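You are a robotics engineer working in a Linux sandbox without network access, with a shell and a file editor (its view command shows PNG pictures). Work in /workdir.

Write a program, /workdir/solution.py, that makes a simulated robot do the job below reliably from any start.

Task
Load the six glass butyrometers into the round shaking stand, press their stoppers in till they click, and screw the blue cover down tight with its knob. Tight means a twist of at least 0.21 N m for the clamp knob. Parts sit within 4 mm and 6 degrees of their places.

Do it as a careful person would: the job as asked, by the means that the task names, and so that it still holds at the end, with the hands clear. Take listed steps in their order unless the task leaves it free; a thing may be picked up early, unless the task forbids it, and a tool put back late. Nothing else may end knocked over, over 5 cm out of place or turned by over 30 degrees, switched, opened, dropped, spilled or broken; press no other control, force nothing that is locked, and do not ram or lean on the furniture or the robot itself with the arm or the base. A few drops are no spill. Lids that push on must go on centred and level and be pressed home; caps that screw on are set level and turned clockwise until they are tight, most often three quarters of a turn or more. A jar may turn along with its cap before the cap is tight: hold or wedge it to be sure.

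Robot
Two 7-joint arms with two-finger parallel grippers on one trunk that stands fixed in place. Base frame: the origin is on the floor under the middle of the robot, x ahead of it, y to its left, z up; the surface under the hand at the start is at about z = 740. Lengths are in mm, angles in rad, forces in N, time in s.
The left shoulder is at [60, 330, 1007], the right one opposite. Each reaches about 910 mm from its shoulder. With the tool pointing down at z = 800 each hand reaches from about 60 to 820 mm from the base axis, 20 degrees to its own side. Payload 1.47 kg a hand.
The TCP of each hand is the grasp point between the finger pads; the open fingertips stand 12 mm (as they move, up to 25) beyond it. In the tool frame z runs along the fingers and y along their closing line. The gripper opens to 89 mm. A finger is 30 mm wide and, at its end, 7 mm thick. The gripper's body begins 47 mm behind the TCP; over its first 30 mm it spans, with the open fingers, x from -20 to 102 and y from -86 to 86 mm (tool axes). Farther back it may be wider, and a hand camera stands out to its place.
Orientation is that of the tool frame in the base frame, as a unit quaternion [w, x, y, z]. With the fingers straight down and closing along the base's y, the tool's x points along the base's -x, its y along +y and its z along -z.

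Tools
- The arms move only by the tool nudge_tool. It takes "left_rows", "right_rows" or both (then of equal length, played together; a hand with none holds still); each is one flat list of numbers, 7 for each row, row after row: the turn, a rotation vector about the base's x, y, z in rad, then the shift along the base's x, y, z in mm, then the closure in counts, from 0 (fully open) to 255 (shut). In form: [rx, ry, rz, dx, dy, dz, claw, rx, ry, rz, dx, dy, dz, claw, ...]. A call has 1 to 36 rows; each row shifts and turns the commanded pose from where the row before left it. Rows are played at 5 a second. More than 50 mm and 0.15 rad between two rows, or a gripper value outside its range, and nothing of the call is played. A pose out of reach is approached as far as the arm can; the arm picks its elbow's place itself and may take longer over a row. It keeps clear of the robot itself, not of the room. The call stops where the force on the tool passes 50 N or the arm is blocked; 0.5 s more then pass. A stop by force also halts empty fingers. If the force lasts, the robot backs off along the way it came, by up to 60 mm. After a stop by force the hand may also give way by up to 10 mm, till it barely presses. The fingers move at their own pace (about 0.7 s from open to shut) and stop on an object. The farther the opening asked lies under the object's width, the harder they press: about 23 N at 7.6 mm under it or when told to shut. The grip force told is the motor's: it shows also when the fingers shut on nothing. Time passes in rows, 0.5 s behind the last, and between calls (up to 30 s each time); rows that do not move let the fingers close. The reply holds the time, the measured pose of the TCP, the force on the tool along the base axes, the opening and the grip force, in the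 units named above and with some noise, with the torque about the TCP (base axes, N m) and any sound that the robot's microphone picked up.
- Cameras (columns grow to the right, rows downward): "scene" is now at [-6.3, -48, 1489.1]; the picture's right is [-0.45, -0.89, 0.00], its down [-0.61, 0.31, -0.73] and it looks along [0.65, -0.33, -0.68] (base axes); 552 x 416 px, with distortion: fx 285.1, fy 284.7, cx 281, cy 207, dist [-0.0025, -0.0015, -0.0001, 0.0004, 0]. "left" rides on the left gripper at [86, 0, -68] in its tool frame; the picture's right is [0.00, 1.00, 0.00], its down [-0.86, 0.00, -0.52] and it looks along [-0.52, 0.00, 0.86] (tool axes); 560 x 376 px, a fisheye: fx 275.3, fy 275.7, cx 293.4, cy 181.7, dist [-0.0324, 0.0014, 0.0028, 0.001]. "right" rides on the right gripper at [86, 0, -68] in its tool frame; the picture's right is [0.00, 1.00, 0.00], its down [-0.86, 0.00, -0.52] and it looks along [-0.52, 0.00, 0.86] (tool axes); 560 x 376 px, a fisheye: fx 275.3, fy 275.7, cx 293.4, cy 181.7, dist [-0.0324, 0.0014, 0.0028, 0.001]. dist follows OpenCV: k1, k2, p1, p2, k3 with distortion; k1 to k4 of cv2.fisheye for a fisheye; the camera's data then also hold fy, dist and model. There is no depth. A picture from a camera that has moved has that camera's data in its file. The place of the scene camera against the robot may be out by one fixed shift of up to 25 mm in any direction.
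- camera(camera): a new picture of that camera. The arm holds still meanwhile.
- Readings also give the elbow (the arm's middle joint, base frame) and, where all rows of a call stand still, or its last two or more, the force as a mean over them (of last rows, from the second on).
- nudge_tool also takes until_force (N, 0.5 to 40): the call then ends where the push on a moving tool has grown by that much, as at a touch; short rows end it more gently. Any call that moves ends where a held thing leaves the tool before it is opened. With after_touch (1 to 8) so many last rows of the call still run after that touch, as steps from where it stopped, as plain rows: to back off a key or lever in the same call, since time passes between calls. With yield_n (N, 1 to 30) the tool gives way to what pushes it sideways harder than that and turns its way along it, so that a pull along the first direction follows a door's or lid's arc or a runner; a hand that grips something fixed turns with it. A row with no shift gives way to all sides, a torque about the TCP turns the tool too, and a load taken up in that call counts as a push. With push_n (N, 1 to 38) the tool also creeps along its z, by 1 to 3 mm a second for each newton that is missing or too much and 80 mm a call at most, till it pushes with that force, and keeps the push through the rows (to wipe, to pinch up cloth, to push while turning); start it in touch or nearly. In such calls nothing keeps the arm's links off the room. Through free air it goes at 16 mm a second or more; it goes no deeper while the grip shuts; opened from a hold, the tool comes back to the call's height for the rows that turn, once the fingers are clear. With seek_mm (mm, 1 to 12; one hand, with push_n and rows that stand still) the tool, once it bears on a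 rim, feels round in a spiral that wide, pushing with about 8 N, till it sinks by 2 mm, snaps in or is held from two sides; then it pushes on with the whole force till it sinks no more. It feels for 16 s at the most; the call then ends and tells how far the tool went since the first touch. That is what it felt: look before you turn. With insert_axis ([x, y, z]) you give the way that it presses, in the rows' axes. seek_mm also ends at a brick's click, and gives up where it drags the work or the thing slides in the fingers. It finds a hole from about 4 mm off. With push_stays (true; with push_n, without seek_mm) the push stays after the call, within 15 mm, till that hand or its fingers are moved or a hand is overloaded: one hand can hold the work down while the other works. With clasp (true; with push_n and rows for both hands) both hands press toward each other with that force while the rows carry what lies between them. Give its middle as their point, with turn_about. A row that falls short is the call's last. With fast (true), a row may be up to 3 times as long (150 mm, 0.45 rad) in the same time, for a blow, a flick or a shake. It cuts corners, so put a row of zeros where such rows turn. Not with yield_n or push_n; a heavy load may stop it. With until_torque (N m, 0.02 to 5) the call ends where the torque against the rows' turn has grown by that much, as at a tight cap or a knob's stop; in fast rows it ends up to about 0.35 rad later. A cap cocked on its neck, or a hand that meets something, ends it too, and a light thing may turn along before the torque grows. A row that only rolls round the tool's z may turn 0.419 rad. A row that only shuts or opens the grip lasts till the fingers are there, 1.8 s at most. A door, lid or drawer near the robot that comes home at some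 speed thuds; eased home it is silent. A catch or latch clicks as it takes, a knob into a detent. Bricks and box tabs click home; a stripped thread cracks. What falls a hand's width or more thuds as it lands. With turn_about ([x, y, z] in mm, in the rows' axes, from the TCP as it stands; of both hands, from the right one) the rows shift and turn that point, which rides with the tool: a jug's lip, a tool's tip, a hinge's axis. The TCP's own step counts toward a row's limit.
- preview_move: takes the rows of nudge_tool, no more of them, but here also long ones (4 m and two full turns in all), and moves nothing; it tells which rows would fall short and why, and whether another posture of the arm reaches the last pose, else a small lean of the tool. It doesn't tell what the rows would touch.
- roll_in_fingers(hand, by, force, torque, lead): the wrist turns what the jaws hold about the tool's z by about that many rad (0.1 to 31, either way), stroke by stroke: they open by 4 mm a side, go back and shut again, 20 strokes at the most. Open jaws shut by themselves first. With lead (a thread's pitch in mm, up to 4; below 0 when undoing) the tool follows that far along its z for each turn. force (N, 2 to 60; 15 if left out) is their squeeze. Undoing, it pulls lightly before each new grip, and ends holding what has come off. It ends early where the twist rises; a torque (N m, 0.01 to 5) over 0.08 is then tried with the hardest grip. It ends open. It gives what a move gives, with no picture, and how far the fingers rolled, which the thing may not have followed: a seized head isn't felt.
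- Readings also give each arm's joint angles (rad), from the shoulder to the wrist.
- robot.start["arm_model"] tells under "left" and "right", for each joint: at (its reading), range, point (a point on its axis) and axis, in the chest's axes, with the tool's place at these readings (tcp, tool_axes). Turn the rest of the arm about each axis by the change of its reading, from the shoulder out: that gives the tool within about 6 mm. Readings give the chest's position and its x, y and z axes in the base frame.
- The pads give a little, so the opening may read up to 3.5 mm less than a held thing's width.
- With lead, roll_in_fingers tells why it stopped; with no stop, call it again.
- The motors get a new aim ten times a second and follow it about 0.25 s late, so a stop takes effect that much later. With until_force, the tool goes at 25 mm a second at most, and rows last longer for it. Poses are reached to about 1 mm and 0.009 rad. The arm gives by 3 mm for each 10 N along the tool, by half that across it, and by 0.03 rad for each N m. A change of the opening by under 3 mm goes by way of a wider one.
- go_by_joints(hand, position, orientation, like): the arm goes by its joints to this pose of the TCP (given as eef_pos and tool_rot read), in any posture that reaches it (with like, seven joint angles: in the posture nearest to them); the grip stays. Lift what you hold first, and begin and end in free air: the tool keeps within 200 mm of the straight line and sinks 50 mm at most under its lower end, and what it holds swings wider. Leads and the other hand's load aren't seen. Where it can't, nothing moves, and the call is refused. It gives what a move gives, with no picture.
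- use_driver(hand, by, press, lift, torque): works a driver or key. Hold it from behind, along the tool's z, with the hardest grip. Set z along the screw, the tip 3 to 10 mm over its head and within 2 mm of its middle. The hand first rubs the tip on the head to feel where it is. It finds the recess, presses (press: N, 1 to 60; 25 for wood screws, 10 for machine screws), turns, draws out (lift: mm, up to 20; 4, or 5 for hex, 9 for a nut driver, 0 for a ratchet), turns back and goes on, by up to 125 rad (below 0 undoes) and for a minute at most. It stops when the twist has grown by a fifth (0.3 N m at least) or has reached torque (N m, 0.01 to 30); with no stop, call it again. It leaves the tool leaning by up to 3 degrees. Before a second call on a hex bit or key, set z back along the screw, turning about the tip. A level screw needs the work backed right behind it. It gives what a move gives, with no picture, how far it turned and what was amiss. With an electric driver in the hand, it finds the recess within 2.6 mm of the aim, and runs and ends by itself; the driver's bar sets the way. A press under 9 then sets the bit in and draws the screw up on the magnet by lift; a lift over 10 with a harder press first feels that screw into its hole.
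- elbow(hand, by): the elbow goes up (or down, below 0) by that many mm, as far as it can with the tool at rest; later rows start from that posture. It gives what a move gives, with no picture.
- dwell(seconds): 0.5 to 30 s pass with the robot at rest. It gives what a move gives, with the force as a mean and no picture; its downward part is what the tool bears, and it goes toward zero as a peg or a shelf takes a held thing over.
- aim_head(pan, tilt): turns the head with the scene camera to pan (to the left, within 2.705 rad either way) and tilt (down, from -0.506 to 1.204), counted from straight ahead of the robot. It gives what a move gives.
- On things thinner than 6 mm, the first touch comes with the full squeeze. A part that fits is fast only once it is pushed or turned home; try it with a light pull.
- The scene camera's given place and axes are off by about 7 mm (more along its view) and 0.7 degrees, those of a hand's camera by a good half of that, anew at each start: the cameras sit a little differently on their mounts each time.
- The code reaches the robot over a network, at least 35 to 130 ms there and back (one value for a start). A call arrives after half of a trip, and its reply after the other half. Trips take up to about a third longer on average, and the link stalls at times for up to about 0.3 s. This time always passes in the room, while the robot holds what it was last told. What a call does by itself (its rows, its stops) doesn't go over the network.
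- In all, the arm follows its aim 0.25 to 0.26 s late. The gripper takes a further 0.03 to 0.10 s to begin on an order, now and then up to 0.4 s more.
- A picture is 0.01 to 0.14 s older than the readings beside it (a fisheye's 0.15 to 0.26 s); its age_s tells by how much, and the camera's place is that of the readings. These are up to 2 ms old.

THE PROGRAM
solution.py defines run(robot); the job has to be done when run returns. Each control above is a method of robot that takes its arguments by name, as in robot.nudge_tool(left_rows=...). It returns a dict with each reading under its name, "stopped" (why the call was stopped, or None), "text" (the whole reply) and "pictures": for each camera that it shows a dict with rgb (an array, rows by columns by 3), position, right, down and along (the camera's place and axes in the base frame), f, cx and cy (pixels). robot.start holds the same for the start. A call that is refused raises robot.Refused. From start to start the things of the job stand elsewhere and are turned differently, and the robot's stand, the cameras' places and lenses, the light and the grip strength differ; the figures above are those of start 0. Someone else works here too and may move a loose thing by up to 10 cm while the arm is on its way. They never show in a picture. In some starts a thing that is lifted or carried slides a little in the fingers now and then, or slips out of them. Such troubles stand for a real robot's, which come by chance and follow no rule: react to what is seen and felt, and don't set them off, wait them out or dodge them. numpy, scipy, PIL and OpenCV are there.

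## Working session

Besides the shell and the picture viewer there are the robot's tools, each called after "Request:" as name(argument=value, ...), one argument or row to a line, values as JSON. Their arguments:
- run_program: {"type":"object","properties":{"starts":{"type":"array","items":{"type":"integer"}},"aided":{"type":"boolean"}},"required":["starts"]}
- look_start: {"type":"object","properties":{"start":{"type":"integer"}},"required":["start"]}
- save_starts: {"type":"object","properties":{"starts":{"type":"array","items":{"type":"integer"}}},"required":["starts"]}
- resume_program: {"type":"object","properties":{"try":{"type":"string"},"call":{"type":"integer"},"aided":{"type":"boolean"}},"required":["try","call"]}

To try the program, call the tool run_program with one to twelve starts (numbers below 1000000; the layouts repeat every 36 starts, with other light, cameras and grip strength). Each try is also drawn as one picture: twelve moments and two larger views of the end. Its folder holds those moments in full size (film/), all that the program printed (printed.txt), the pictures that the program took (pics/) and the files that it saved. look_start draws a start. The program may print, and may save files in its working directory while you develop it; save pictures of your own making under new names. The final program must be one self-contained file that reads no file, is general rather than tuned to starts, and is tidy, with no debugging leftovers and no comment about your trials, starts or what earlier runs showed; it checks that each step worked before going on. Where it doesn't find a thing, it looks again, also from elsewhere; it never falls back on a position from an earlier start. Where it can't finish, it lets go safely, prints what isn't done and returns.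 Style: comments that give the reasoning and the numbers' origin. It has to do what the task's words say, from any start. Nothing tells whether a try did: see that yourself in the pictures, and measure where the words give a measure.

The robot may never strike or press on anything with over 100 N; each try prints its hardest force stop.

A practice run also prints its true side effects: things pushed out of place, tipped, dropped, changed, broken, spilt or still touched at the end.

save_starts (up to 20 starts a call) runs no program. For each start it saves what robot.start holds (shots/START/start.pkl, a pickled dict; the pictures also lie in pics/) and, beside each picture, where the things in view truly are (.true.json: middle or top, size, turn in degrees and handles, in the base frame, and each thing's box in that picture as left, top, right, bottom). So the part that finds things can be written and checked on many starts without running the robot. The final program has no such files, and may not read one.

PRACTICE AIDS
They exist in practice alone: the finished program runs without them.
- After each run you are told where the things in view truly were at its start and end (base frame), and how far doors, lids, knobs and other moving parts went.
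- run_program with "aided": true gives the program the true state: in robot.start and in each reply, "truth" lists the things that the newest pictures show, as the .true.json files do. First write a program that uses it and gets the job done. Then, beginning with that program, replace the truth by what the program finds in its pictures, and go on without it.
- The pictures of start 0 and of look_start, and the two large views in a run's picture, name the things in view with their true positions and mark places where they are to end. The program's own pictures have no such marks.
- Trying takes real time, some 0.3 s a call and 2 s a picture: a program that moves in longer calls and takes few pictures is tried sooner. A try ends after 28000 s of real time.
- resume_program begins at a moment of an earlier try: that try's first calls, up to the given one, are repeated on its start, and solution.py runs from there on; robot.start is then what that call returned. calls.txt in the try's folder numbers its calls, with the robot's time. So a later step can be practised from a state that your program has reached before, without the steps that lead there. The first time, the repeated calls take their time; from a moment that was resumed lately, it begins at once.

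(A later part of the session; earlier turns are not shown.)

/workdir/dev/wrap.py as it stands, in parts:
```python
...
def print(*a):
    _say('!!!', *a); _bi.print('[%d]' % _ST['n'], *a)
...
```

```bash
cd /workdir && sed -n 900,1350p solution.py
```

```text
        """Roll the tool until the last joint reads this angle; the arms count it in opposite senses."""
        sense = np.dot(self.model["axis"][6], self.model["tool_axes"][2])
        self.move(self.rows([0, 0, 0], self.R[:, 2] * sense * (angle - self.joints[6])))

    def rise(self, by, step=25):
        self.move(self.rows([0, 0, by], step=step))

    def sink(self, by, step, force):
        """Go down until the push has grown by force; returns whether it did."""
        return self.play(self.rows([0, 0, -by], step=step), until_force=force) is not None

    def seek(self, width, force):
        """Feel round for a hole under the load and press it in."""
        self.play(self.rows([0, 0, 0]) * 2, push_n=force, seek_mm=width, insert_axis=[0, 0, -1])

    def aim_opening(self, opening):
        self.claw = 255 * (1 - min(opening / FULL_OPENING, 1))

    def set_opening(self, opening):
        self.aim_opening(opening)
        self.move(self.rows([0, 0, 0]) * 2)

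    def look(self):
        # A picture is up to 0.26 s older than the pose that comes with it, so rest first.
        self.read(self.robot.dwell(seconds=0.5))
        picture = self.robot.camera(camera=self.side)["pictures"][self.side]
        return View(picture, self.camera, self.p, self.R, self.opening)

    def look_at(self, target, azimuth, tilt, distance):
        """Look with target 10 degrees above the picture's middle, where the fingers don't hide it."""
        R = lean(azimuth, tilt)
        sight = np.radians(31.2 - 10)     # the camera's axis is 31.2 degrees off the tool's
        p = target - R @ (distance * np.array([-np.sin(sight), 0, np.cos(sight)]) + Camera.PLACE)
        p[2] = max(p[2], CRUISE + 5)
        self.travel(within_reach(p, R), R)
        return self.look()


# ---------------------------------------------------------------- the job

# Rounds of poses (TCP, azimuth) that look straight down on the work area from well
# above the stand.  A later round is only taken if something is still missing.
SURVEYS = [[((470, -470, 1130), -30), ((560, -350, 1130), -30), ((640, -230, 1120), -30)],
           [((640, -110, 1090), 10), ((720, -330, 1090), -20), ((600, -560, 1090), -60)],
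           [((450, -610, 1090), -80), ((490, -340, 1090), -90), ((520, -200, 1090), -70)]]
SURVEY_TILT = 31
POST = np.array([400.0, -430, 1120]), lean(-90, 0)      # where the right hand begins them
# Looks at the stand (azimuth, tilt, distance), varied enough to fix all six errors of the mount.
CALIBRATION = [(-10, 30, 260), (45, 15, 270), (20, 50, 300), (-55, 45, 300), (-100, 15, 270), (-50, 5, 330)]
# Where the cover's hub is shown to the left camera: in free air between the arms.
SHOW_PLACE = np.array([540.0, -70.0, 1190.0])
# The left hand looks up at it from one side, and otherwise waits out of the right arm's way.
HELPER_LOOKS, HELPER_WAITS, HELPER_AIM = SHOW_PLACE + [0, 140, -120], SHOW_PLACE + [0, 340, -120], lean(90, -120)
# A tube's top, with its tip clear of rack and plate even if it slides to the end of the fingers.
TUBE_CARRY = PLATE + TUBE_LENGTH + TUBE.depth + 1
PATIENCE = 5      # failures in a row before giving up

# What the fingers hold: its kind, its width between them, the middle of its top in the
# tool frame, and where that top goes and how the tool is turned when it is set down.
Load = namedtuple("Load", "kind width offset place orientation")


class Job:
    def __init__(self, robot):
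        self.robot = robot
        self.hand, self.helper = Hand(robot, "right"), Hand(robot, "left")
        self.calibrated = False
        self.posture = None                     # the right arm's joints at its POST
        self.grip_middle = np.zeros(3)          # where the fingers meet, in the tool frame
        self.homes = {TUBE: [], STOPPER: []}    # kind: the holes of its racks or trays
        self.fixtures = np.zeros((0, 4))        # racks and trays as balls
        self.bare = None                        # places with bare table around them
        self.stand = None                       # x, y, turn
        self.loose = {}                         # kind: places of the parts that still wait
        self.strays = {}                        # kind: places where a missing part may be
        self.searched = []                      # those of them that have had a close look
        self.doubted = []                       # places where a waiting part wasn't found as expected
        self.load = None
        self.holes = [EMPTY] * 6
        self.unclicked = set()                  # holes whose stopper sits in the neck but hasn't clicked
        self.covered = self.knob_on = self.tight = False

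    def run(self):
        failures, surveyed = 0, False
        while not self.tight and failures < PATIENCE:
            try:
                if not surveyed:
                    self.survey()
                    surveyed = True
                to_do = sum(self.wanted().values())
                self.take_step()
                if sum(self.wanted().values()) < to_do:
                    failures = 0
            except (Trouble, self.robot.Refused) as trouble:
                print("Trouble:", trouble)
                failures, surveyed = failures + 1, False
                self.free_hand()
        self.withdraw()
        self.report()

    def take_step(self):
        """The next step in the task's order, but first the search for a part of that kind that is astray."""
        # The work needs the first joint up to about 1.2 rad; beyond that the shoulder swings over into its stop.
        if self.hand.wound_up() or self.hand.joints[0] > 1.2:
            self.hand.change_posture(*POST, self.posture)
        kind = next((kind for kind, count in self.wanted().items() if count), None)
        if self.unclicked:
            self.press_stopper()
        elif self.strays.get(kind) and len(self.loose[kind]) < self.wanted()[kind]:
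            self.right_tube() if kind is TUBE else self.stand_up(kind)
        else:
            {TUBE: self.load_tube, STOPPER: self.fit_stopper, COVER: self.fit_cover,
             KNOB: self.set_knob, None: self.tighten_knob}[kind]()

    def wanted(self):
        """How many parts of each kind are still to be put in."""
        return {TUBE: self.holes.count(EMPTY), STOPPER: 6 - self.holes.count(STOPPERED),
                COVER: int(not self.covered), KNOB: int(not self.knob_on)}

    def report(self):
        if self.tight:
            print("Done: six butyrometers loaded and stoppered, the cover on and its knob tight.")
            return
        left = ["%d %s(s) to put in" % (count, kind.name) for kind, count in self.wanted().items() if count]
        left += ["%d stopper(s) to press home" % len(self.unclicked)] * bool(self.unclicked)
        print("Not done:", ", ".join(left + ["the knob to tighten"]) + ".")

    # ------------------------------------------------------------ finding things

    def survey(self):
        """Find the stand and the parts that still wait, looking from more places while any is missing."""
        hand = self.hand
        if self.posture is None:
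            self.take_posts()
        else:
            hand.change_posture(*POST, self.posture)
        hand.aim_opening(FULL_OPENING)
        if not self.calibrated:
            hand.camera.mount = np.zeros(6)
        views, stand = [], None
        for poses in SURVEYS:
            for p, azimuth in poses:
                hand.travel(np.array(p, float), lean(azimuth, SURVEY_TILT))
                views.append(hand.look())
            hand.camera.cast = colour_cast(views)
            stand = self.find_stand(views)
            if stand is None:
                continue
            self.stand = stand
            if not self.calibrated:
                views = self.calibrate(views)
            self.loose = self.find_parts(views)
            if all(len(self.loose[kind]) == count for kind, count in self.wanted().items()):
                break
        if stand is None:
            raise Trouble("the stand is not to be seen")
        self.map_table(views)
        self.strays = {kind: self.find_strays(views, kind) for kind in CYLINDERS}
        self.doubted = []

    def take_posts(self):
        """Turn the right camera away from the robot, and point the left one up at SHOW_PLACE.

        The left wrist first unwinds to where the swing needs it; the way points keep
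        both hands high and apart.
        """
        helper = self.helper
        helper.wind_to(-1)
        helper.go(np.array([520.0, 260, 1100]), lean(60, 0))
        helper.go(HELPER_WAITS, HELPER_AIM)
        self.hand.travel(*POST)
        self.posture = self.hand.joints

    def stand_model(self, stand):
        return stand_outline(stand, self.holes)

    def find_stand(self, views):
        turn = 0.0 if self.stand is None else self.stand[2]
        if self.covered:    # the cover hides the stand, but is centred on it
            fits = [fit_part(views, COVER, xy, COVER_HOME)
                    for xy in search_cover(views, WORK_MIDDLE, WORK_HALF, COVER_HOME)[:3]]
            fits = [found._replace(values=np.append(found.values, turn)) for found in fits]
        elif self.calibrated:
            fits = [fit(views, self.stand_model, guess)
                    for guess in search_stand(views, WORK_MIDDLE, WORK_HALF, self.holes, turn)[:5]]
        else:               # the views still disagree, so each must confirm it by itself
            fits = []
            for guess in search_stand(views, WORK_MIDDLE, WORK_HALF, self.holes, turn)[:2]:
                single = [self.stand_in(view, guess) for view in views]
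                fits.append(sorted(single, key=lambda found: found.support)[-2])
        best = best_of(fits)
        return best.values if best.support > STILL_THERE else None

    def stand_in(self, view, near):
        """The stand's pose as one view has it."""
        guesses = search_stand([view], near, 110, self.holes, near[2])
        return fit([view], self.stand_model, guesses[0] if guesses else near)

    def calibrate(self, views):
        """Fit the camera's mount, which is off by several mm, so that all views agree."""
        hand, camera = self.hand, self.hand.camera
        views = views + [hand.look_at(np.array([*self.stand[:2], PLATE]), *look) for look in CALIBRATION]

        def holes_in(view, stand):
            return view.project(np.c_[hole_places(stand), np.full(6, PLATE)])

        singles = [(view, self.stand_in(view, self.stand)) for view in views]
        sightings = [(view, holes_in(view, found.values)) for view, found in singles if found.support > STILL_THERE]

        def misses(values):
            camera.mount = values[3:].copy()
            usual = camera.mount / [4, 4, 4, 0.007, 0.007, 0.007]     # the stated size of its errors
            return np.concatenate([(holes_in(view, values) - seen).ravel() for view, seen in sightings] + [usual])

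        rough = least_squares(misses, [*self.stand, *camera.mount], loss="cauchy", f_scale=2, x_scale="jac").x
        misses(rough)
        self.stand = fit(views, self.stand_model, rough, (3, 2, 1.5), camera).values[:3]

        # The other parts lie at other distances and angles, which tells a shift from a turn.
        parts = [(kind, xy) for kind, places in self.find_parts(views).items() for xy in places]

        def scene(values):
            places = values[3:-6].reshape(-1, 2)
            return np.vstack([self.stand_model(values)] + [k.outline(*xy, k.top) for (k, _), xy in zip(parts, places)])

        guess = np.concatenate([self.stand, *[xy for _, xy in parts], camera.mount])
        self.stand = fit(views, scene, guess, (2, 1.5), camera).values[:3]
        checks = [fit([view], self.stand_model, self.stand, (1.5,)) for view in views]
        if sum(c.support > SURE and np.linalg.norm((c.values - self.stand)[:2]) < 1.5 for c in checks) < len(views) - 2:
            raise Trouble("the views of the stand don't agree")
        for view in views:
            view.mask_hand()
        self.grip_middle[1] = finger_middle(views)
        self.calibrated = True
        return views

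    def find_parts(self, views):
        """The parts that wait upright, ready to be picked up."""
        loose = {}
        for kind, count in self.wanted().items():
            homes = self.homes.get(kind, [])
            guesses = homes + kind.search(views, WORK_MIDDLE, WORK_HALF) if count else []
            guesses = [xy for xy in guesses if not among(xy, [self.stand[:2]], 75) and not among(xy, self.doubted, 8)]
            loose[kind] = places = []
            for found in sorted((fit_part(views, kind, xy) for xy in guesses[:count + 14]), key=lambda f: -f.support):
                xy = found.values
                # A tube or stopper that is off its hole's axis leans or lies.
                seated = len(homes) < 6 or among(xy, homes, 2.5)
                upright = seated and not (kind is KNOB and knob_is_overturned(views, xy))
                if found.support > SURE and upright and not among(xy, places, 15) and len(places) < count:
                    places.append(xy)
        return loose

    def find_strays(self, views, kind):
        """Where to look more closely for the parts that are missing, the likeliest place first."""
        if len(self.loose[kind]) == self.wanted()[kind]:
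            return []
        if kind is TUBE:
            empty = [xy for xy, held in zip(hole_places(self.stand), self.holes) if held == EMPTY]
            return [hole for hole in self.free_homes(TUBE) + empty if fit_leaning_tube(views, hole)]
        guesses = [xy for xy in (search_knob if kind is KNOB else search_fallen_stoppers)(views, WORK_MIDDLE, WORK_HALF)
                   if among(xy, [SHOULDER[:2]], TABLE_REACH) and not among(xy, [self.stand[:2]], 75)
                   and not among(xy, self.loose[kind], 12)]
        return sorted(guesses[:3], key=lambda xy: among(xy, self.searched, 15))

    def free_homes(self, kind):
        return [xy for xy in self.homes.get(kind, []) if not among(xy, self.loose[kind], 12)]

    def map_table(self, views):
        """Note where the table is bare, and where racks and trays are: under the parts as they are first seen."""
        points = grid(WORK_MIDDLE, WORK_HALF, 4, TABLE)
        clearance = 4 * distance_transform_edt(top_view(views, green, points) > 0.75)
        self.bare = points[::4, ::4, :2][clearance[::4, ::4] > 35]    # the knob's radius and as much again
        new = [(kind, xy) for kind, homes in self.homes.items() for xy in self.loose[kind] if not among(xy, homes, 12)]
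        for kind, xy in new:
            self.homes[kind].append(xy)
        # A tray is what hides the mat round the stoppers, out to half its diagonal between two.
        points = grid(WORK_MIDDLE, WORK_HALF, 6, TRAY)
        trays = [[x, y, TRAY - 4, 4] for x, y, _ in points[top_view(views, green, points) < 0.1]
                 if among([x, y], [xy for kind, xy in new if kind is STOPPER], 32)]
        racks = [rod(xy, 26, TABLE, RACK + 10) for kind, xy in new if kind is TUBE]
        self.fixtures = np.vstack([self.fixtures, np.reshape(trays, (-1, 4)), *racks])

    def close_views(self, xy, top):
        """Look at a place from three sides, each time from as low as the hand has room."""
        hand, balls, views = self.hand, self.spot(xy, top, 0).balls, []
        hand.aim_opening(FULL_OPENING)
        for azimuth in (-100, -20, 60):
            R = lean(azimuth, 0)
            p = within_reach([*xy, top + 65], R, 30)
            while p[2] < CRUISE and (hand_gap(p, R, FULL_OPENING, balls) < 15 or arm_gap(p, R, balls) < 30):
                p = within_reach(p + 20 * UP, R, 30)
            hand.travel(p, R)
            views.append(hand.look())
        return views

    def follow_stand(self, view):
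        """Update the stand's pose from a close view."""
        if self.covered:
            found = fit_part([view], COVER, self.stand[:2], COVER_HOME)
        else:
            found = fit([view], self.stand_model, self.stand)
        if found.support < STILL_THERE or np.linalg.norm(found.values[:2] - self.stand[:2]) > 5:
            raise Trouble("the stand is not where it was")
        self.stand[:len(found.values)] = found.values

    def check_stand(self, view):
        """Notice from a passing view, if it shows enough of it, that the stand was moved."""
        found = fit([view], self.stand_model, self.stand)
        if found.seen > 100 and (found.support < 0.3 or np.linalg.norm(found.values[:2] - self.stand[:2]) > 6):
            raise Trouble("the stand is not where it was")

    def nearest_loose(self, kind):
        if not self.loose[kind]:
            raise Trouble("no %s is to be seen" % kind.name)
        return min(self.loose[kind], key=lambda xy: np.linalg.norm(xy - self.stand[:2]))

    def bare_places(self, near):
        """Places on the bare table that the hand reaches upright, the nearest first."""
        places = [xy for xy in self.bare if spare_reach(np.array([*xy, TABLE + 80]), lean(0, 0)) > 25]
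        return sorted(places, key=lambda xy: np.linalg.norm(xy - near))

    def spot(self, xy, tip, rise):
        """A Spot with the known obstacles that reach above the fingertips, except those on its own axis."""
        balls = [self.fixtures, rod(self.stand, 8, PLATE, POST_TOP), rod(self.stand, 4, POST_TOP, STUD_TOP),
                 drum(self.stand, 74, COVER_HOME - 17 if self.covered else PLATE)]
        balls += [rod(place, 11, PLATE, STOPPER_HOME if held == STOPPERED else TUBE_TOP)
                  for place, held in zip(hole_places(self.stand), self.holes) if held != EMPTY]
        balls += [rod(place, 11, PLATE, TUBE_TOP) for place in self.loose[TUBE]]
        balls += [rod(place, 12, TRAY, STOPPER.top) for place in self.loose[STOPPER]]
        balls += [rod(place, 16, TABLE + 8, TABLE + COVER_HEIGHT) for place in self.loose[COVER] + self.loose[KNOB]]
        balls += [drum(place, COVER_RADIUS, COVER_FACE) for place in self.loose[COVER]]
        balls = np.vstack(balls)
        matter = (np.linalg.norm(balls[:, :2] - xy, axis=1) > 10) & (balls[:, 2] + balls[:, 3] > tip)
        return Spot(xy, tip, rise, balls[matter])

    # ------------------------------------------------------------ handling

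    def pick(self, kind, xy, R):
        """Look at a waiting part from just above, grip it and lift it a little."""
        hand = self.hand

        def grasp():
            return grasp_point(xy, kind.top - kind.depth, R) - R @ self.grip_middle

        hand.aim_opening(kind.width + 16)
        hand.travel(grasp() + 45 * UP, R)
        view = hand.look()
        guesses = [guess for guess in kind.search([view], xy, 100) if np.linalg.norm(guess - xy) < 10]
        fits = [fit_part([view], kind, guess) for guess in [xy, *guesses[:2]]]
        best = best_of(found for found in fits if np.linalg.norm(found.values - xy) < 10)
        if best.support < STILL_THERE:
            self.doubted.append(xy)
            raise Trouble("the %s is not where it was" % kind.name)
        self.loose[kind] = [place for place in self.loose[kind] if np.linalg.norm(place - xy) > 10]
        xy = best.values
        self.grip(kind, kind.width, np.array([*xy, kind.top]), grasp(), R)
        hand.rise(25, step=10)
        self.check_grip()

    def grip(self, kind, width, top, p, R):
        """Come down to p, with the fingers astride the part that has its top there, and close them."""
        hand = self.hand
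        hand.settle(p + 22 * UP, tolerance=1.0)    # the fingertips are still above it
        if hand.sink(22, 5, 6):
            raise Trouble("the fingers met something beside the %s" % kind.name)
        hand.settle(p, tolerance=0.8)
        hand.set_opening(0)
        offset = hand.R.T @ (top - hand.p)
        offset[1] = self.grip_middle[1]            # the fingers have centred it
        self.load = Load(kind, width, offset, top, R)
        self.check_grip()

    def holding(self):
        return self.load is not None and abs(self.hand.opening - self.load.width) < 5

    def check_grip(self):
        if not self.holding():
            raise Trouble("the %s is not in the fingers" % self.load.kind.name)

    def load_top(self):
        return self.hand.p + self.hand.R @ self.load.offset

    def carry(self, xy, top, R, height=CRUISE):
        self.hand.travel(np.array([*xy[:2], top]) - R @ self.load.offset, R, height)
        self.check_grip()

    def carry_tube(self, xy, R):
        """A tube hangs lower than the tops of the others and the post, so it must go round them."""
        hand, offset = self.hand, self.load.offset
        start = self.load_top()[:2]
        standing = self.loose[TUBE] + [p for p, held in zip(hole_places(self.stand), self.holes) if held != EMPTY]
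        posts = np.array([[*self.stand[:2], 8]] + [[*place, 12] for place in standing])
        halfway = Rotation.from_matrix([hand.R, R]).mean().as_matrix()

        def tcp(place, orientation):
            return np.array([*place, TUBE_CARRY]) - orientation @ offset

        via = detour(start, xy, posts, lambda place: spare_reach(tcp(place, halfway), halfway) > 8)
        hand.go(tcp(via, halfway), halfway, step=25)
        hand.go(tcp(xy, R), R, step=25)
        self.check_grip()

    def measure_load(self, view):
        """Follow a slide in the fingers.  The cover's wide rim tells its whole place.  Of the
        small parts too little shows for more than a shift across the line of sight."""
        outline, top = self.load.kind.outline, self.load_top()
        # That shift is shared by variances: they slide down by some 3 mm, and are gripped to 1 mm.
        shift = unit(np.cross(self.hand.R[:, 1], top - view.eye) * [1, 1, 9])
        ways = np.eye(3) if self.load.kind is COVER else shift[None]
        # A wide search finds a long slide, but may be drawn to an edge in the background.
        found = best_of(fit([view], lambda free: outline(*(top + free @ ways)), np.zeros(len(ways)), spans)
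                        for spans in ((12, 6, 3, 1.5), (3, 1.5)))
        if found.support > STILL_THERE:
            self.load = self.load._replace(offset=self.hand.R.T @ (top + found.values @ ways - self.hand.p))
        return found.support > STILL_THERE

    def align(self, xy, top):
        self.hand.settle(np.array([*xy[:2], top]), self.load.offset)

    def lower(self, top, step, force):
        """Lower the load until its top is at this height or it bears; returns whether it bears."""
        touched = self.hand.sink(max(self.load_top()[2] - top, step), step, force)
        self.check_grip()
        return touched

    def lower_tube(self, xy):
        """Into a hole, stopping to centre it anew before its wide body and its tip arrive.
        Returns how far above its proper depth it came to bear."""
        self.align(xy, TUBE_CARRY)
        if not self.lower(TUBE_TOP + 38, 5, 5):
            self.align(xy, TUBE_TOP + 38)
            if not self.lower(TUBE_TOP + 8, 3, 5):
                self.lower(TUBE_TOP - 6, 1, 4)
        return self.load_top()[2] - TUBE_TOP

    def release(self, clear_by=40):
        self.hand.set_opening(self.load.width + 14)
        self.load = None
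        self.hand.rise(clear_by)

    def set_down(self, place, R):
        """Put the load on the table, or in its tray or rack, with its top at place; let go once it bears."""
        hand, kind = self.hand, self.load.kind
        if kind is TUBE:
            if np.linalg.norm(self.load_top()[:2] - place[:2]) > 8:
                hand.rise(TUBE_CARRY - self.load_top()[2])
                self.carry_tube(place[:2], R)
            if self.lower_tube(place[:2]) > 60:      # not yet deep enough for the hole to hold it
                raise Trouble("the butyrometer doesn't go back into its hole")
        else:
```

```bash
cd /workdir && sed -n 1350,1799p solution.py
```

```text
        else:
            hand.rise(20)                            # straight off the stud, if it is on it
            self.carry(place, place[2] + 20, R, CRUISE + 20 * (kind is COVER))
            self.align(place, place[2] + 16)
            if not self.lower(place[2] - 10, 1.5, 3):
                raise Trouble("nothing bears the %s where it was to go" % kind.name)
            if kind is STOPPER and self.load_top()[2] > STOPPER.top + 8:    # its plug is beside the hole
                hand.seek(3, 6)
        self.release()

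    def free_hand(self):
        """After trouble: put back what the hand holds, and get clear."""
        hand = self.hand
        for again in (False, True):
            try:
                # An open tube must not be swung about; the other parts may.
                if self.holding() and self.load.kind is not TUBE and (again or hand.wound_up()):
                    hand.climb(CRUISE + 100)
                    hand.unwind()
                if self.holding():
                    self.set_down(self.load.place, self.load.orientation)
            except (Trouble, self.robot.Refused) as trouble:
                print("Trouble while putting back:", trouble)
        if self.holding():                    # the last resort: let go on whatever lies below
            hand.sink(self.load_top()[2] - TABLE, 5, 3)
        self.load = None
        hand.aim_opening(hand.opening + 14 if hand.claw == 255 else hand.opening)
        hand.play(hand.rows([0, 0, 0]) * 2 + hand.rows([0, 0, np.clip(CRUISE - hand.p[2], 0, 30)], step=15))

    def withdraw(self):
        """Up and back towards the shoulder, clear of everything."""
        hand = self.hand
        try:
            hand.travel(within_reach([*(0.7 * hand.p + 0.3 * SHOULDER)[:2], CRUISE + 60], hand.R), hand.R)
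        except (Trouble, self.robot.Refused) as trouble:
            print("Trouble while withdrawing:", trouble)

    # ------------------------------------------------------------ parts that slipped out

    def right_tube(self):
        """Take up a tube that fell back into a rack or into the stand."""
        hole = self.strays[TUBE].pop(0)
        if self.seat_tube(hole):
            in_stand = np.flatnonzero(np.linalg.norm(hole_places(self.stand) - hole, axis=1) < 10)
            if len(in_stand):
                self.holes[in_stand[0]] = LOADED
            else:
                self.loose[TUBE].append(hole)

    def seat_tube(self, hole):
        """Look closely at the tube in a hole and set it right if it has missed its seat.
        Returns whether there is one."""
        for tries_left in (2, 1, 0):
            found = fit_leaning_tube(self.close_views(hole, TUBE_TOP), hole)
            if found is None:
                return False
            top, axis = found
            if axis[2] > 0.995 and abs(top[2] - TUBE_TOP) < 3:      # its seat lets it lean by under 6 degrees
                return True
            if tries_left:
                self.straighten_tube(hole, top, axis)
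        raise Trouble("the butyrometer doesn't stay in its seat")

    def straighten_tube(self, hole, top, axis):
        hand, middle = self.hand, top - 9 * axis
        options = holds(self.spot(middle[:2], middle[2] - 11, 60), TUBE.width + 16, axis)
        angle = max(options.keys() & {10, 20, 30, 40}, key=lambda a: options[a].ease, default=None)
        if angle is None:
            raise Trouble("the hand has no room at the leaning butyrometer")
        R = options[angle].R
        upright = lean(np.degrees(np.arctan2(R[1, 0], R[0, 0])), angle)
        p = middle - R @ (pad_points([(upright, 11)])[0] + self.grip_middle)
        hand.aim_opening(TUBE.width + 16)
        hand.travel(p + 45 * UP, R)
        self.grip(TUBE, TUBE.width, top, p, R)
        place = np.array([*hole, TUBE_TOP])
        self.load = self.load._replace(place=place, orientation=upright)
        # Drawn out by 60 mm it has only its thin stem in the hole, and can swing upright there.
        hand.move(hand.rows(60 * axis, step=15))
        hand.go(place + 60 * UP - upright @ self.load.offset, upright, step=15)
        self.set_down(place, upright)

    def stand_up(self, kind):
        """Bring a fallen stopper or knob upright again, looking at it anew after each move."""
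        hand, xy, expected = self.hand, self.strays[kind].pop(0), UP
        self.searched.append(xy)
        for _ in range(6):
            views = self.close_views(xy, TRAY + 22)
            found = fit_fallen(views, kind, xy)
            if found is None:
                return
            top, axis = found
            if kind is KNOB:    # its outline is the same both ways; its bore or the last move must tell
                if abs(axis[2]) > 0.7:
                    expected = -UP if knob_is_overturned(views, top[:2]) else UP
                if axis @ expected < 0:
                    top, axis = top - KNOB_HEIGHT * axis, -axis
            if axis[2] > 0.99 and abs(top[2] - kind.top) < 3:
                if not among(top[:2], self.loose[kind], 12):
                    self.loose[kind].append(top[:2])
                return
            width, p, take, put = self.plan_turn(kind, top, axis)
            hand.aim_opening(width + 12)
            hand.travel(p + 45 * UP, take.R)
            self.grip(kind, width, top, p, take.R)
            # Its top comes to about the usual height if upright, a radius up if lying, or onto the table.
            height = {1: kind.top, 0: TABLE + kind.width / 2, -1: TABLE}[round(put.axis[2])]
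            self.set_down(np.array([*put.xy, height]), put.R)
            xy, expected = put.xy - 8 * put.axis[:2], put.axis
        raise Trouble("the %s doesn't stay upright" % kind.name)

    def plan_turn(self, kind, top, axis):
        """The first of up to four moves that stand a part up: width, TCP and the two holds.

        The hand can swing it by a quarter turn at most, and not at every place and
        heading, so it may have to rest on the bare table on its way.
        """
        def goal(xy, attitude, tip):
            options = holds(self.spot(xy, tip, 45), kind.width + 16, attitude)
            return {angle: hold for angle, hold in options.items() if hold.ease > 0.5}

        rests = self.bare_places(top[:2])[:60:6]
        lying, on_end = ([goal(xy, attitude, TABLE + 1.5) for xy in rests for attitude in attitudes(*tilts)]
                         for tilts in ([90], [0, 180]))
        homes = self.free_homes(kind) if kind is STOPPER else rests
        stages = [[goal(xy, UP, kind.top - kind.depth) for xy in homes]]
        for _ in range(3):
            stages.append([options for options in lying + on_end if easiest_move(options, stages[-1])])
        # It is taken by its body or by a plug that sticks up, with the fingers down to the table
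        # or above the trays, and a little over the middle of a cylinder that stands.
        body, plug = CYLINDERS[kind][0], CYLINDERS[kind][-1]
        grips = [(2 * radius, top - (np.mean(depths) - 3 * axis[2]) * axis, axis, floor, stages)
                 for (radius, *depths), floor in ((body, TABLE), (body, TRAY), (plug, TRAY))]
        if axis[2] == 0:    # lying along a tray, it leaves room only at its ends, and must first be fetched away
            grips.append((plug[2], top - plug[2] / 2 * axis, np.cross(UP, axis), TABLE, [lying]))
        for width, middle, between_pads, floor, choices in grips:
            room = min(11, middle[2] - floor - 1.5)
            spot = self.spot(middle[:2], middle[2] - room, 45)
            here = holds(spot, width + 12, between_pads)
            if room < 6:        # too little for a tilted tool, which has only a corner of its pads so low
                here = {angle: hold for angle, hold in here.items() if hold.tilt < 22 and pad_points([(hold.R, room)])}
            for take, put in filter(None, (easiest_move(here, goals) for goals in choices)):
                # The fingers may bear first when it is put down; it then drops by 6 mm at most.
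                for pad in pad_points([(take.R, room), (put.R, 16)]):
                    if hand_gap(middle - take.R @ pad, take.R, width + 12, spot.balls) > 1:
                        return width, middle - take.R @ (pad + self.grip_middle), take, put
        raise Trouble("the hand has no room at the fallen %s" % kind.name)

    # ------------------------------------------------------------ the steps

    def load_tube(self):
        """Nearest tube into the farthest hole, so that neither is in the way of those that follow."""
        hand, tube = self.hand, self.nearest_loose(TUBE)
        places, racks = hole_places(self.stand), np.mean(self.loose[TUBE], 0)
        hole = max((i for i in range(6) if self.holes[i] == EMPTY), key=lambda i: np.linalg.norm(places[i] - racks))
        spots = [self.spot(xy, TUBE_TOP - TUBE.depth, TUBE_CARRY - TUBE_TOP) for xy in (tube, places[hole])]
        at_rack, at_stand = choose_leans(spots, TUBE.width + 14, TUBE.tilts)
        for again in (False, True):
            self.pick(TUBE, tube, at_rack)
            hand.rise(TUBE_CARRY - self.load_top()[2])
            view = hand.look()
            self.check_grip()
            if again or not tube_has_slid(view, self.load_top()):
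                break
            self.set_down(self.load.place, at_rack)     # held by its very end, it might fall on the way
        self.check_stand(view)
        self.carry_tube(places[hole], at_stand)
        self.follow_stand(hand.look())
        place = hole_places(self.stand)[hole]
        early = self.lower_tube(place)
        if not -4 < early < TUBE.depth + 4:
            raise Trouble("the butyrometer doesn't go down into the stand")
        self.release()
        if early > 6:       # it has slid in the fingers or missed its seat
            self.seat_tube(place)
        self.holes[hole] = LOADED

    def fit_stopper(self):
        """The farthest tube first, so that the hand needn't reach over the stoppers that are in."""
        hand, stopper = self.hand, self.nearest_loose(STOPPER)
        places, open_tubes = hole_places(self.stand), [i for i in range(6) if self.holes[i] == LOADED]
        hole = max(open_tubes, key=lambda i: np.linalg.norm(places[i] - SHOULDER[:2]))
        spots = [self.spot(stopper, STOPPER.top - STOPPER.depth, 45),
                 self.spot(places[hole], STOPPER_HOME - STOPPER.depth, 75)]
        at_tray, at_stand = choose_leans(spots, STOPPER.width + 14, STOPPER.tilts)
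        self.pick(STOPPER, stopper, at_tray)
        self.carry(places[hole], STUD_TOP + STOPPER_LENGTH + 9, at_stand)
        view = hand.look()
        self.follow_stand(view)
        self.measure_load(view)
        neck = hole_places(self.stand)[hole]
        hand.clicked = False
        for gap in (8, 2.5):      # between its plug and the neck
            self.align(neck, TUBE_TOP + STOPPER_LENGTH + gap)
        self.lower(STOPPER_HOME - 10, 2, 8)       # the click takes less than 8 N
        if not hand.clicked:
            hand.seek(4, 12)
        if not hand.clicked and self.load_top()[2] > STOPPER_HOME + 8:
            raise Trouble("the stopper doesn't find the neck")
        # Once it is in the neck it stays there: pulling at it would lift the tube.
        self.holes[hole] = STOPPERED
        if not hand.clicked:
            self.unclicked.add(hole)
        self.release()

    def press_stopper(self):
        """Press a stopper that hasn't clicked with the tip of the shut fingers."""
        hand, hole = self.hand, min(self.unclicked)
        xy = hole_places(self.stand)[hole]
        R, = choose_leans([self.spot(xy, STOPPER_HOME, 45)], 0, STOPPER.tilts)
        tip = self.grip_middle + [-0.7 * FINGER_HALF_WIDTH, 0, FINGERTIP]     # near their lowest edge
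        hand.aim_opening(0)
        hand.travel(np.array([*xy, STOPPER_HOME + 25]) - R @ tip, R)
        hand.clicked = False
        hand.sink(35, 2, 22)
        hand.rise(35)
        # Without a click even under 22 N, it must have been home already; its height tells.
        if not hand.clicked and self.stopper_heights()[hole] > STOPPER_HOME + 1.5:
            raise Trouble("a stopper doesn't click in")
        self.unclicked.discard(hole)

    def stopper_heights(self):
        """Look at the stand from two sides, update its pose and measure the top of each stopper."""
        self.hand.aim_opening(FULL_OPENING)
        views = [self.hand.look_at(np.array([*self.stand[:2], STOPPER_HOME]), *look)
                 for look in ((20, 45, 220), (-50, 10, 220))]
        found = fit(views, self.stand_model, self.stand)
        if found.support < STILL_THERE:
            raise Trouble("the stand is not where it was")
        self.stand = found.values
        fits = [fit(views, lambda point: stopper_outline(*point), [*xy, STOPPER_HOME], (8, 4, 2, 1.5))
                for xy in hole_places(self.stand)]
        return np.array([f.values[2] if f.support > STILL_THERE else np.inf for f in fits])

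    def cover_spots(self, xy):
        return [self.spot(xy, COVER.top - COVER.depth, 250), self.spot(self.stand[:2], COVER_HOME, 60)]

    def fetch_cover(self):
        """The cover's place.  If that is far off or behind the stand, it is drawn over the table first."""
        for pulls_left in (3, 2, 1, 0):
            cover = self.nearest_loose(COVER)
            self.loose[COVER] = []      # it is no obstacle to itself
            pull = self.plan_pull(cover) if pulls_left else None
            if pull is None:
                return cover
            self.pull_cover(*pull)
            self.survey()

    def plan_pull(self, cover):
        """The Spots and leans of the pull that eases the hold on the hub most; None if none is worth it.

        The fingertips bear 50 mm out from the hub, on the side to which they go, so that the
        cover trails behind them.  That also takes so much less reach than the hub does.
        """
        def hold(xy):
            return best_leans(self.cover_spots(xy), COVER.width + 14, COVER.tilts)[1]

        def gap(xy):
            return (np.linalg.norm(balls[:, :2] - xy, axis=1) - balls[:, 3]).min() - COVER_RADIUS

        balls, present = self.spot(cover, TABLE, 0).balls, hold(cover)
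        if present > 0.8:       # about half of the margins that count as easy
            return None
        best, best_merit = None, present + 0.1
        for way in (self.level(angle)[:2] for angle in np.radians(np.arange(0, 360, 15))):
            for length in (15, 30, 45, 60):
                goal = cover + length * way
                if gap(goal) < min(gap(cover), 10):
                    break
                spots = [self.spot(xy + 50 * way, COVER_FACE, 45) for xy in (cover, goal)]
                leans, pulling = best_leans(spots, 0, range(20, 56, 5))
                if pulling <= 0:
                    break
                merit = min(hold(goal), pulling + 0.3) - 0.002 * length
                if merit > best_merit:
                    best, best_merit = (spots, leans), merit
        return best

    def pull_cover(self, spots, leans):
        """The pads grip better than the mat does, so the cover follows the shut fingers that bear on it."""
        hand = self.hand
        start, end = (grasp_point(spot.xy, spot.tip, R) for spot, R in zip(spots, leans))
        hand.aim_opening(0)
        hand.travel(start + 30 * UP, leans[0])
        if not hand.sink(34, 1.5, 3) or abs(hand.p[2] - start[2]) > 4:
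            raise Trouble("the cover is not where it was")
        pressed = (hand.p[2] - start[2] - 3) * UP     # the arm and the pads give by 3 mm at about 5 N
        hand.move(hand.rows(-3 * UP, step=1))
        hand.move(hand.rows(end + pressed - hand.p, Rotation.from_matrix(leans[1] @ hand.R.T).as_rotvec(), step=3))
        hand.rise(30)

    def fit_cover(self):
        """The pockets under the cover must meet the stoppers, so its turn is read from below."""
        hand = self.hand
        proud = np.flatnonzero(self.stopper_heights() > STOPPER_HOME + 2.5)
        if len(proud):
            self.unclicked.update(proud)
            raise Trouble("not all stoppers are home")
        cover = self.fetch_cover()
        R, _ = choose_leans(self.cover_spots(cover), COVER.width + 14, COVER.tilts)
        self.pick(COVER, cover, R)
        facing = Rotation.from_rotvec([0, 0, -np.arctan2(R[1, 0], R[0, 0])]).as_matrix() @ R     # azimuth 0
        self.carry(SHOW_PLACE, SHOW_PLACE[2], facing, CRUISE + 20)
        view = hand.look()
        self.measure_load(view)
        self.helper.go(HELPER_LOOKS, HELPER_AIM)
        from_below = self.helper.look()
        self.helper.go(HELPER_WAITS, HELPER_AIM)
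        pockets = hand.R.T @ self.level(pocket_turn(from_below, self.load_top() - COVER_HEIGHT * UP))
        self.check_stand(view)

        def matched(extra=0.0):
            """The tool's orientation that has a pocket over each stopper, at an azimuth of -45 to 15 degrees."""
            x, y, _ = facing @ pockets
            turn = (self.stand[2] - np.arctan2(y, x) + np.pi / 4) % (np.pi / 3) - np.pi / 4
            return Rotation.from_rotvec([0, 0, turn + extra]).as_matrix() @ facing

        self.carry(self.stand, STUD_TOP + COVER_HEIGHT + 20, matched())
        if not self.measure_load(hand.look()):
            raise Trouble("the cover can't be made out in the fingers")
        self.thread_on(STUD_TOP + COVER_HEIGHT, COVER_HOME + 8, COVER_HOME - 7)
        # The pockets have 1 mm of play, or about 1 degree; try to either side if it rests on the stoppers.
        for extra in np.radians([1.5, -1.5, 3, -3, 4.5, -4.5, np.nan]):
            self.measure_load(hand.look())
            if self.load_top()[2] < COVER_HOME + 2.5:
                break
            if np.isnan(extra):
                raise Trouble("the cover doesn't settle on the stoppers")
            hand.go(np.array([*self.stand[:2], COVER_HOME + 10]) - matched(extra) @ self.load.offset, matched(extra))
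            self.lower(COVER_HOME - 7, 1, 8)
        self.covered = True
        self.release()
        if abs(self.height_of(COVER, COVER_HOME) - COVER_HOME) > 3:
            raise Trouble("the cover doesn't lie as it should")

    @staticmethod
    def level(angle):
        return np.array([np.cos(angle), np.sin(angle), 0])

    def thread_on(self, meets, enough, aim):
        """Lower the load over the stud, which it meets at one height of its top, until that is under enough."""
        self.align(self.stand, meets + 3)
        for attempt in range(4):
            # 7 N passes the chamfers; the stand isn't fixed, so it takes no more at a time.
            self.lower(aim, 1.5, 7)
            if self.load_top()[2] < enough:
                return
            if self.load_top()[2] > meets - 6 and attempt < 2:
                self.hand.seek(3, 9)
        raise Trouble("the %s doesn't go over the stud" % self.load.kind.name)

    def height_of(self, kind, top):
        """The height of a part's top on the stand's axis, from where the hand is."""
        view = self.hand.look()
        # Narrow searches at several heights, since a wide one may be drawn to an edge on the table.
        found = best_of(fit([view], lambda point: kind.outline(*point), [*self.stand[:2], top + above], (3, 1.5))
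                        for above in range(-6, 9, 2))
        if found.support < STILL_THERE or np.linalg.norm(found.values[:2] - self.stand[:2]) > 5:
            raise Trouble("the %s is not to be seen on the stand" % kind.name)
        return found.values[2]

    def knob_lean(self):
        """Upright where the hand reaches the stud so; else tilted enough to swing 45 degrees each way round it."""
        x, y = self.stand[:2] - SHOULDER[:2]
        outward = np.degrees(np.arctan2(y, x))
        for tilt in (0, *range(20, 61, 5)):
            ends = [lean(outward + swing, tilt) for swing in (-45, 45)]
            if min(spare_reach(grasp_point(self.stand, STUD_TOP + 15, R), R) for R in ends) > (15 if tilt else 0):
                return outward, tilt
        raise Trouble("the stand is out of reach")

    def set_knob(self):
        """The knob is taken at the tilt that the turning needs; if that is out of reach, it is fetched nearer first."""
        hand, knob = self.hand, self.nearest_loose(KNOB)
        tip, opening = KNOB.top - KNOB.depth, KNOB.width + 16
        outward, tilt = self.knob_lean()

        def ease_at(xy):
            spot = self.spot(xy, tip, 50)
            return max(ease(spot, opening, lean(azimuth, tilt)) for azimuth in (-60, -20, 20))

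        if ease_at(knob) < 0.5:
            place = next((xy for xy in self.bare_places(knob) if ease_at(xy) > 1), None)
            if place is None:
                raise Trouble("there is no free place to change the grip on the knob")
            fetch, put = choose_leans([self.spot(xy, tip, 50) for xy in (knob, place)], opening, KNOB.tilts)
            self.pick(KNOB, knob, fetch)
            self.set_down(np.array([*place, KNOB.top]), put)
            knob = place
        R, = choose_leans([self.spot(knob, tip, 50)], opening, [tilt])
        self.pick(KNOB, knob, R)
        self.carry(self.stand, STUD_TOP + KNOB_HEIGHT + 8, lean(outward + 45, tilt) if tilt else R, CRUISE - 5)
        view = hand.look()
        self.follow_stand(view)
        self.measure_load(view)
        self.thread_on(STUD_TOP + KNOB_HEIGHT, KNOB_SET + 2.5, KNOB_SET - 6)
        # The first strokes follow at once, in the grip that holds it level.
        self.knob_on, self.load = True, None
        self.screw_down(tilt)

    def tighten_knob(self):
        """Take up the turning again after an interruption."""
        hand, (outward, tilt) = self.hand, self.knob_lean()
        R = lean(outward + 45 * bool(tilt), tilt)
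        hand.aim_opening(KNOB.width + 16)
        hand.travel(grasp_point(self.stand, KNOB_SET + 6, R), R, CRUISE - 5)
        top = self.height_of(KNOB, (KNOB_SET + KNOB_HOME) / 2)
        hand.settle(grasp_point(self.stand, top - KNOB.depth, R) - R @ self.grip_middle)
        self.screw_down(tilt)

    def screw_down(self, tilt):
        """Turn clockwise until the twist is reached, and see that the knob is down on the hub by then."""
        hand = self.hand
        wound = hand.joints[6]
        twisted = self.crank_knob() if tilt else self.roll_knob()
        hand.set_opening(KNOB.width + 16)
        hand.rise(25, step=15)
        if not tilt:
            hand.wind_to(wound)
        if self.height_of(KNOB, KNOB_HOME) > KNOB_HOME + 2.5 or not twisted:
            raise Trouble("the knob is not yet tight")
        self.tight = True

    def roll_knob(self):
        """With the tool on the knob's axis, the wrist turns it.  Returns whether the twist was reached."""
        for _ in range(5):      # six turns take it home, and a call makes two to three
            reply = self.hand.read(self.robot.roll_in_fingers(hand="right", by=25, lead=THREAD_PITCH, torque=TWIST))
            if reply["stopped"]:
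                return "torque asked for" in reply["text"]
        return False

    def crank_knob(self):
        """The tilted hand swings round the knob, a quarter turn at a time.  Returns whether the twist was reached."""
        hand = self.hand
        p, R = hand.p, hand.R
        for stroke in range(32):
            hand.set_opening(0)
            axis = [*map(float, self.stand[:2] - hand.p[:2]), 0.0]
            stopped = hand.play(hand.rows(-THREAD_PITCH / 4 * UP, -np.pi / 2 * UP), turn_about=axis, until_torque=TWIST)
            if stopped:
                return "torque" in stopped
            hand.set_opening(KNOB.width + 12)
            axis = [*map(float, self.stand[:2] - hand.p[:2]), 0.0]
            hand.play(hand.rows([0, 0, 0], Rotation.from_matrix(R @ hand.R.T).as_rotvec()), turn_about=axis)
            hand.settle(p - min(THREAD_PITCH * (stroke + 1) / 4, KNOB_SET - KNOB_HOME) * UP)
        return False


def run(robot):
    Job(robot).run()
```

```bash
cd /workdir && ls runs | tail -15 && ls runs/063_start176 && tail -25 runs/063_start176/calls.txt | cut -c1-220 && cat runs/063_start176/printed.txt
```

```text
061_start22
062_start163
062_start22
063_start168
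063_start169
063_start170
063_start171
063_start172
063_start173
063_start174
063_start175
063_start176
063_start177
063_start178
063_start179
calls.txt
film
film.png
pics
printed.txt
solution.py
463 695.0 s nudge_tool
464 695.8 s nudge_tool
465 696.6 s nudge_tool
466 697.8 s nudge_tool
467 699.0 s nudge_tool
468 700.8 s nudge_tool
469 702.2 s nudge_tool
470 703.1 s nudge_tool
471 704.0 s nudge_tool
472 704.8 s nudge_tool
473 705.9 s dwell
474 706.0 s camera
475 707.1 s nudge_tool
476 707.9 s nudge_tool
477 710.1 s nudge_tool
478 773.2 s roll_in_fingers
479 832.6 s roll_in_fingers
480 865.9 s roll_in_fingers
481 867.4 s nudge_tool
482 868.5 s nudge_tool
483 871.0 s nudge_tool
484 872.1 s dwell
485 872.1 s camera
486 873.1 s nudge_tool
487 874.7 s nudge_tool
Trouble: the knob is not in the fingers
Done: six butyrometers loaded and stoppered, the cover on and its knob tight.
```

```bash
cd /workdir && cat > solution.py <<'EOF'
def run(robot):
    print(robot.start["text"])
EOF
```

```text
(no output)
```

Request:
resume_program(
  try="063_start176",
  call=480,
)

```text
start 176: the program ran to its end; ended at 866 s after 0 calls; force stops 0; side effects: none; picture: runs/064_start176/film.png
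truly, at the start (base frame, mm): shaking stand middle [673.0, -396.0, 865.0], turned -160.0 degrees; butyrometer middle [502.0, -446.0, 841.0], turned -135.0 degrees; butyrometer middle [442.0, -506.0, 841.0], turned -135.0 degrees; butyrometer middle [555.0, -499.0, 841.0], turned -135.0 degrees; butyrometer middle [495.0, -559.0, 841.0], turned -135.0 degrees; butyrometer middle [608.0, -552.0, 841.0], turned -135.0 degrees; butyrometer middle [548.0, -612.0, 841.0], turned -135.0 degrees; stand cover middle [859.0, -284.0, 755.0], turned -131.0 degrees; rubber stopper middle [646.0, -172.0, 759.0], turned -135.0 degrees; rubber stopper middle [688.0, -130.0, 759.0], turned -135.0 degrees; rubber stopper middle [682.0, -209.0, 759.0], turned -135.0 degrees; rubber stopper middle [725.0, -166.0, 759.0], turned -135.0 degrees; rubber stopper middle [719.0, -246.0, 759.0], turned -135.0 degrees; rubber stopper middle [762.0, -203.0, 759.0], turned -135.0 degrees; clamp knob middle [777.0, -136.0, 751.0], turned -141.0 degrees
truly, at the end (base frame, mm): shaking stand middle [673.0, -396.0, 865.0], turned -160.0 degrees; butyrometer middle [713.0, -429.0, 841.0], turned -55.0 degrees; butyrometer middle [624.0, -413.0, 841.0], turned -155.0 degrees; butyrometer middle [722.0, -378.0, 841.0], turned -115.0 degrees; butyrometer middle [632.0, -362.0, 841.0], turned -105.0 degrees; butyrometer middle [682.0, -345.0, 841.0], turned -165.0 degrees; butyrometer middle [664.0, -447.0, 841.0], turned -84.0 degrees; stand cover middle [673.0, -396.0, 960.0], turned -100.0 degrees; rubber stopper middle [664.0, -447.0, 937.0], turned -96.0 degrees; rubber stopper middle [624.0, -413.0, 937.0], turned -155.0 degrees; rubber stopper middle [713.0, -429.0, 937.0], turned -175.0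 degrees; rubber stopper middle [632.0, -362.0, 937.0], turned -135.0 degrees; rubber stopper middle [722.0, -378.0, 937.0], turned -105.0 degrees; rubber stopper middle [682.0, -345.0, 937.0], turned -156.0 degrees; clamp knob middle [673.0, -396.0, 987.0], turned -156.0 degrees; leaflet middle [1005.0, -491.0, 873.0], turned -145.0 degrees
t: 865.9
left_eef_pos: [540.4, 270.7, 1070.8]
left_tool_rot: [0.615, 0.353, 0.353, -0.611]
left_force: [0.1, -0.1, 0.4]
left_mean force: [0.08, -0.1, 0.04]
left_torque: [-0.01, -0.01, 0.0]
left_grip_width: 88.8
left_grip_force: 0.1
left_joint angles: [-0.29, 0.567, -0.131, 1.95, 1.644, 2.272, 0.749]
left_elbow: [252.5, 391.9, 1224.1]
right_eef_pos: [672.5, -396.3, 1009.3]
right_tool_rot: [-0.01, 0.896, -0.445, -0.003]
right_force: [0.2, -0.5, -0.2]
right_mean force: [-0.15, 0.02, -0.09]
right_torque: [-0.01, -0.01, -0.02]
right_grip_width: 46.4
right_grip_force: 0.1
right_joint angles: [-0.028, 0.513, -0.129, 1.229, 0.086, 1.401, 0.768]
right_elbow: [248.3, -341.1, 1238.2]
chest position: [-0.1, 0.2, 1007.1]
chest axes: [[1.0, 0.0, 0.0], [0.0, 1.0, 0.0], [0.0, 0.0, 1.0]]
head pan, tilt: [-0.494, 0.766]
fingers rolled: 2.356
strokes: 4
stopped: the twist at the wrist rose to the torque asked for
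```

```bash
cd /workdir && cp dev/main.py solution.py && cmp solution.py dev/main_v10.py && echo restored
```

```text
restored
```

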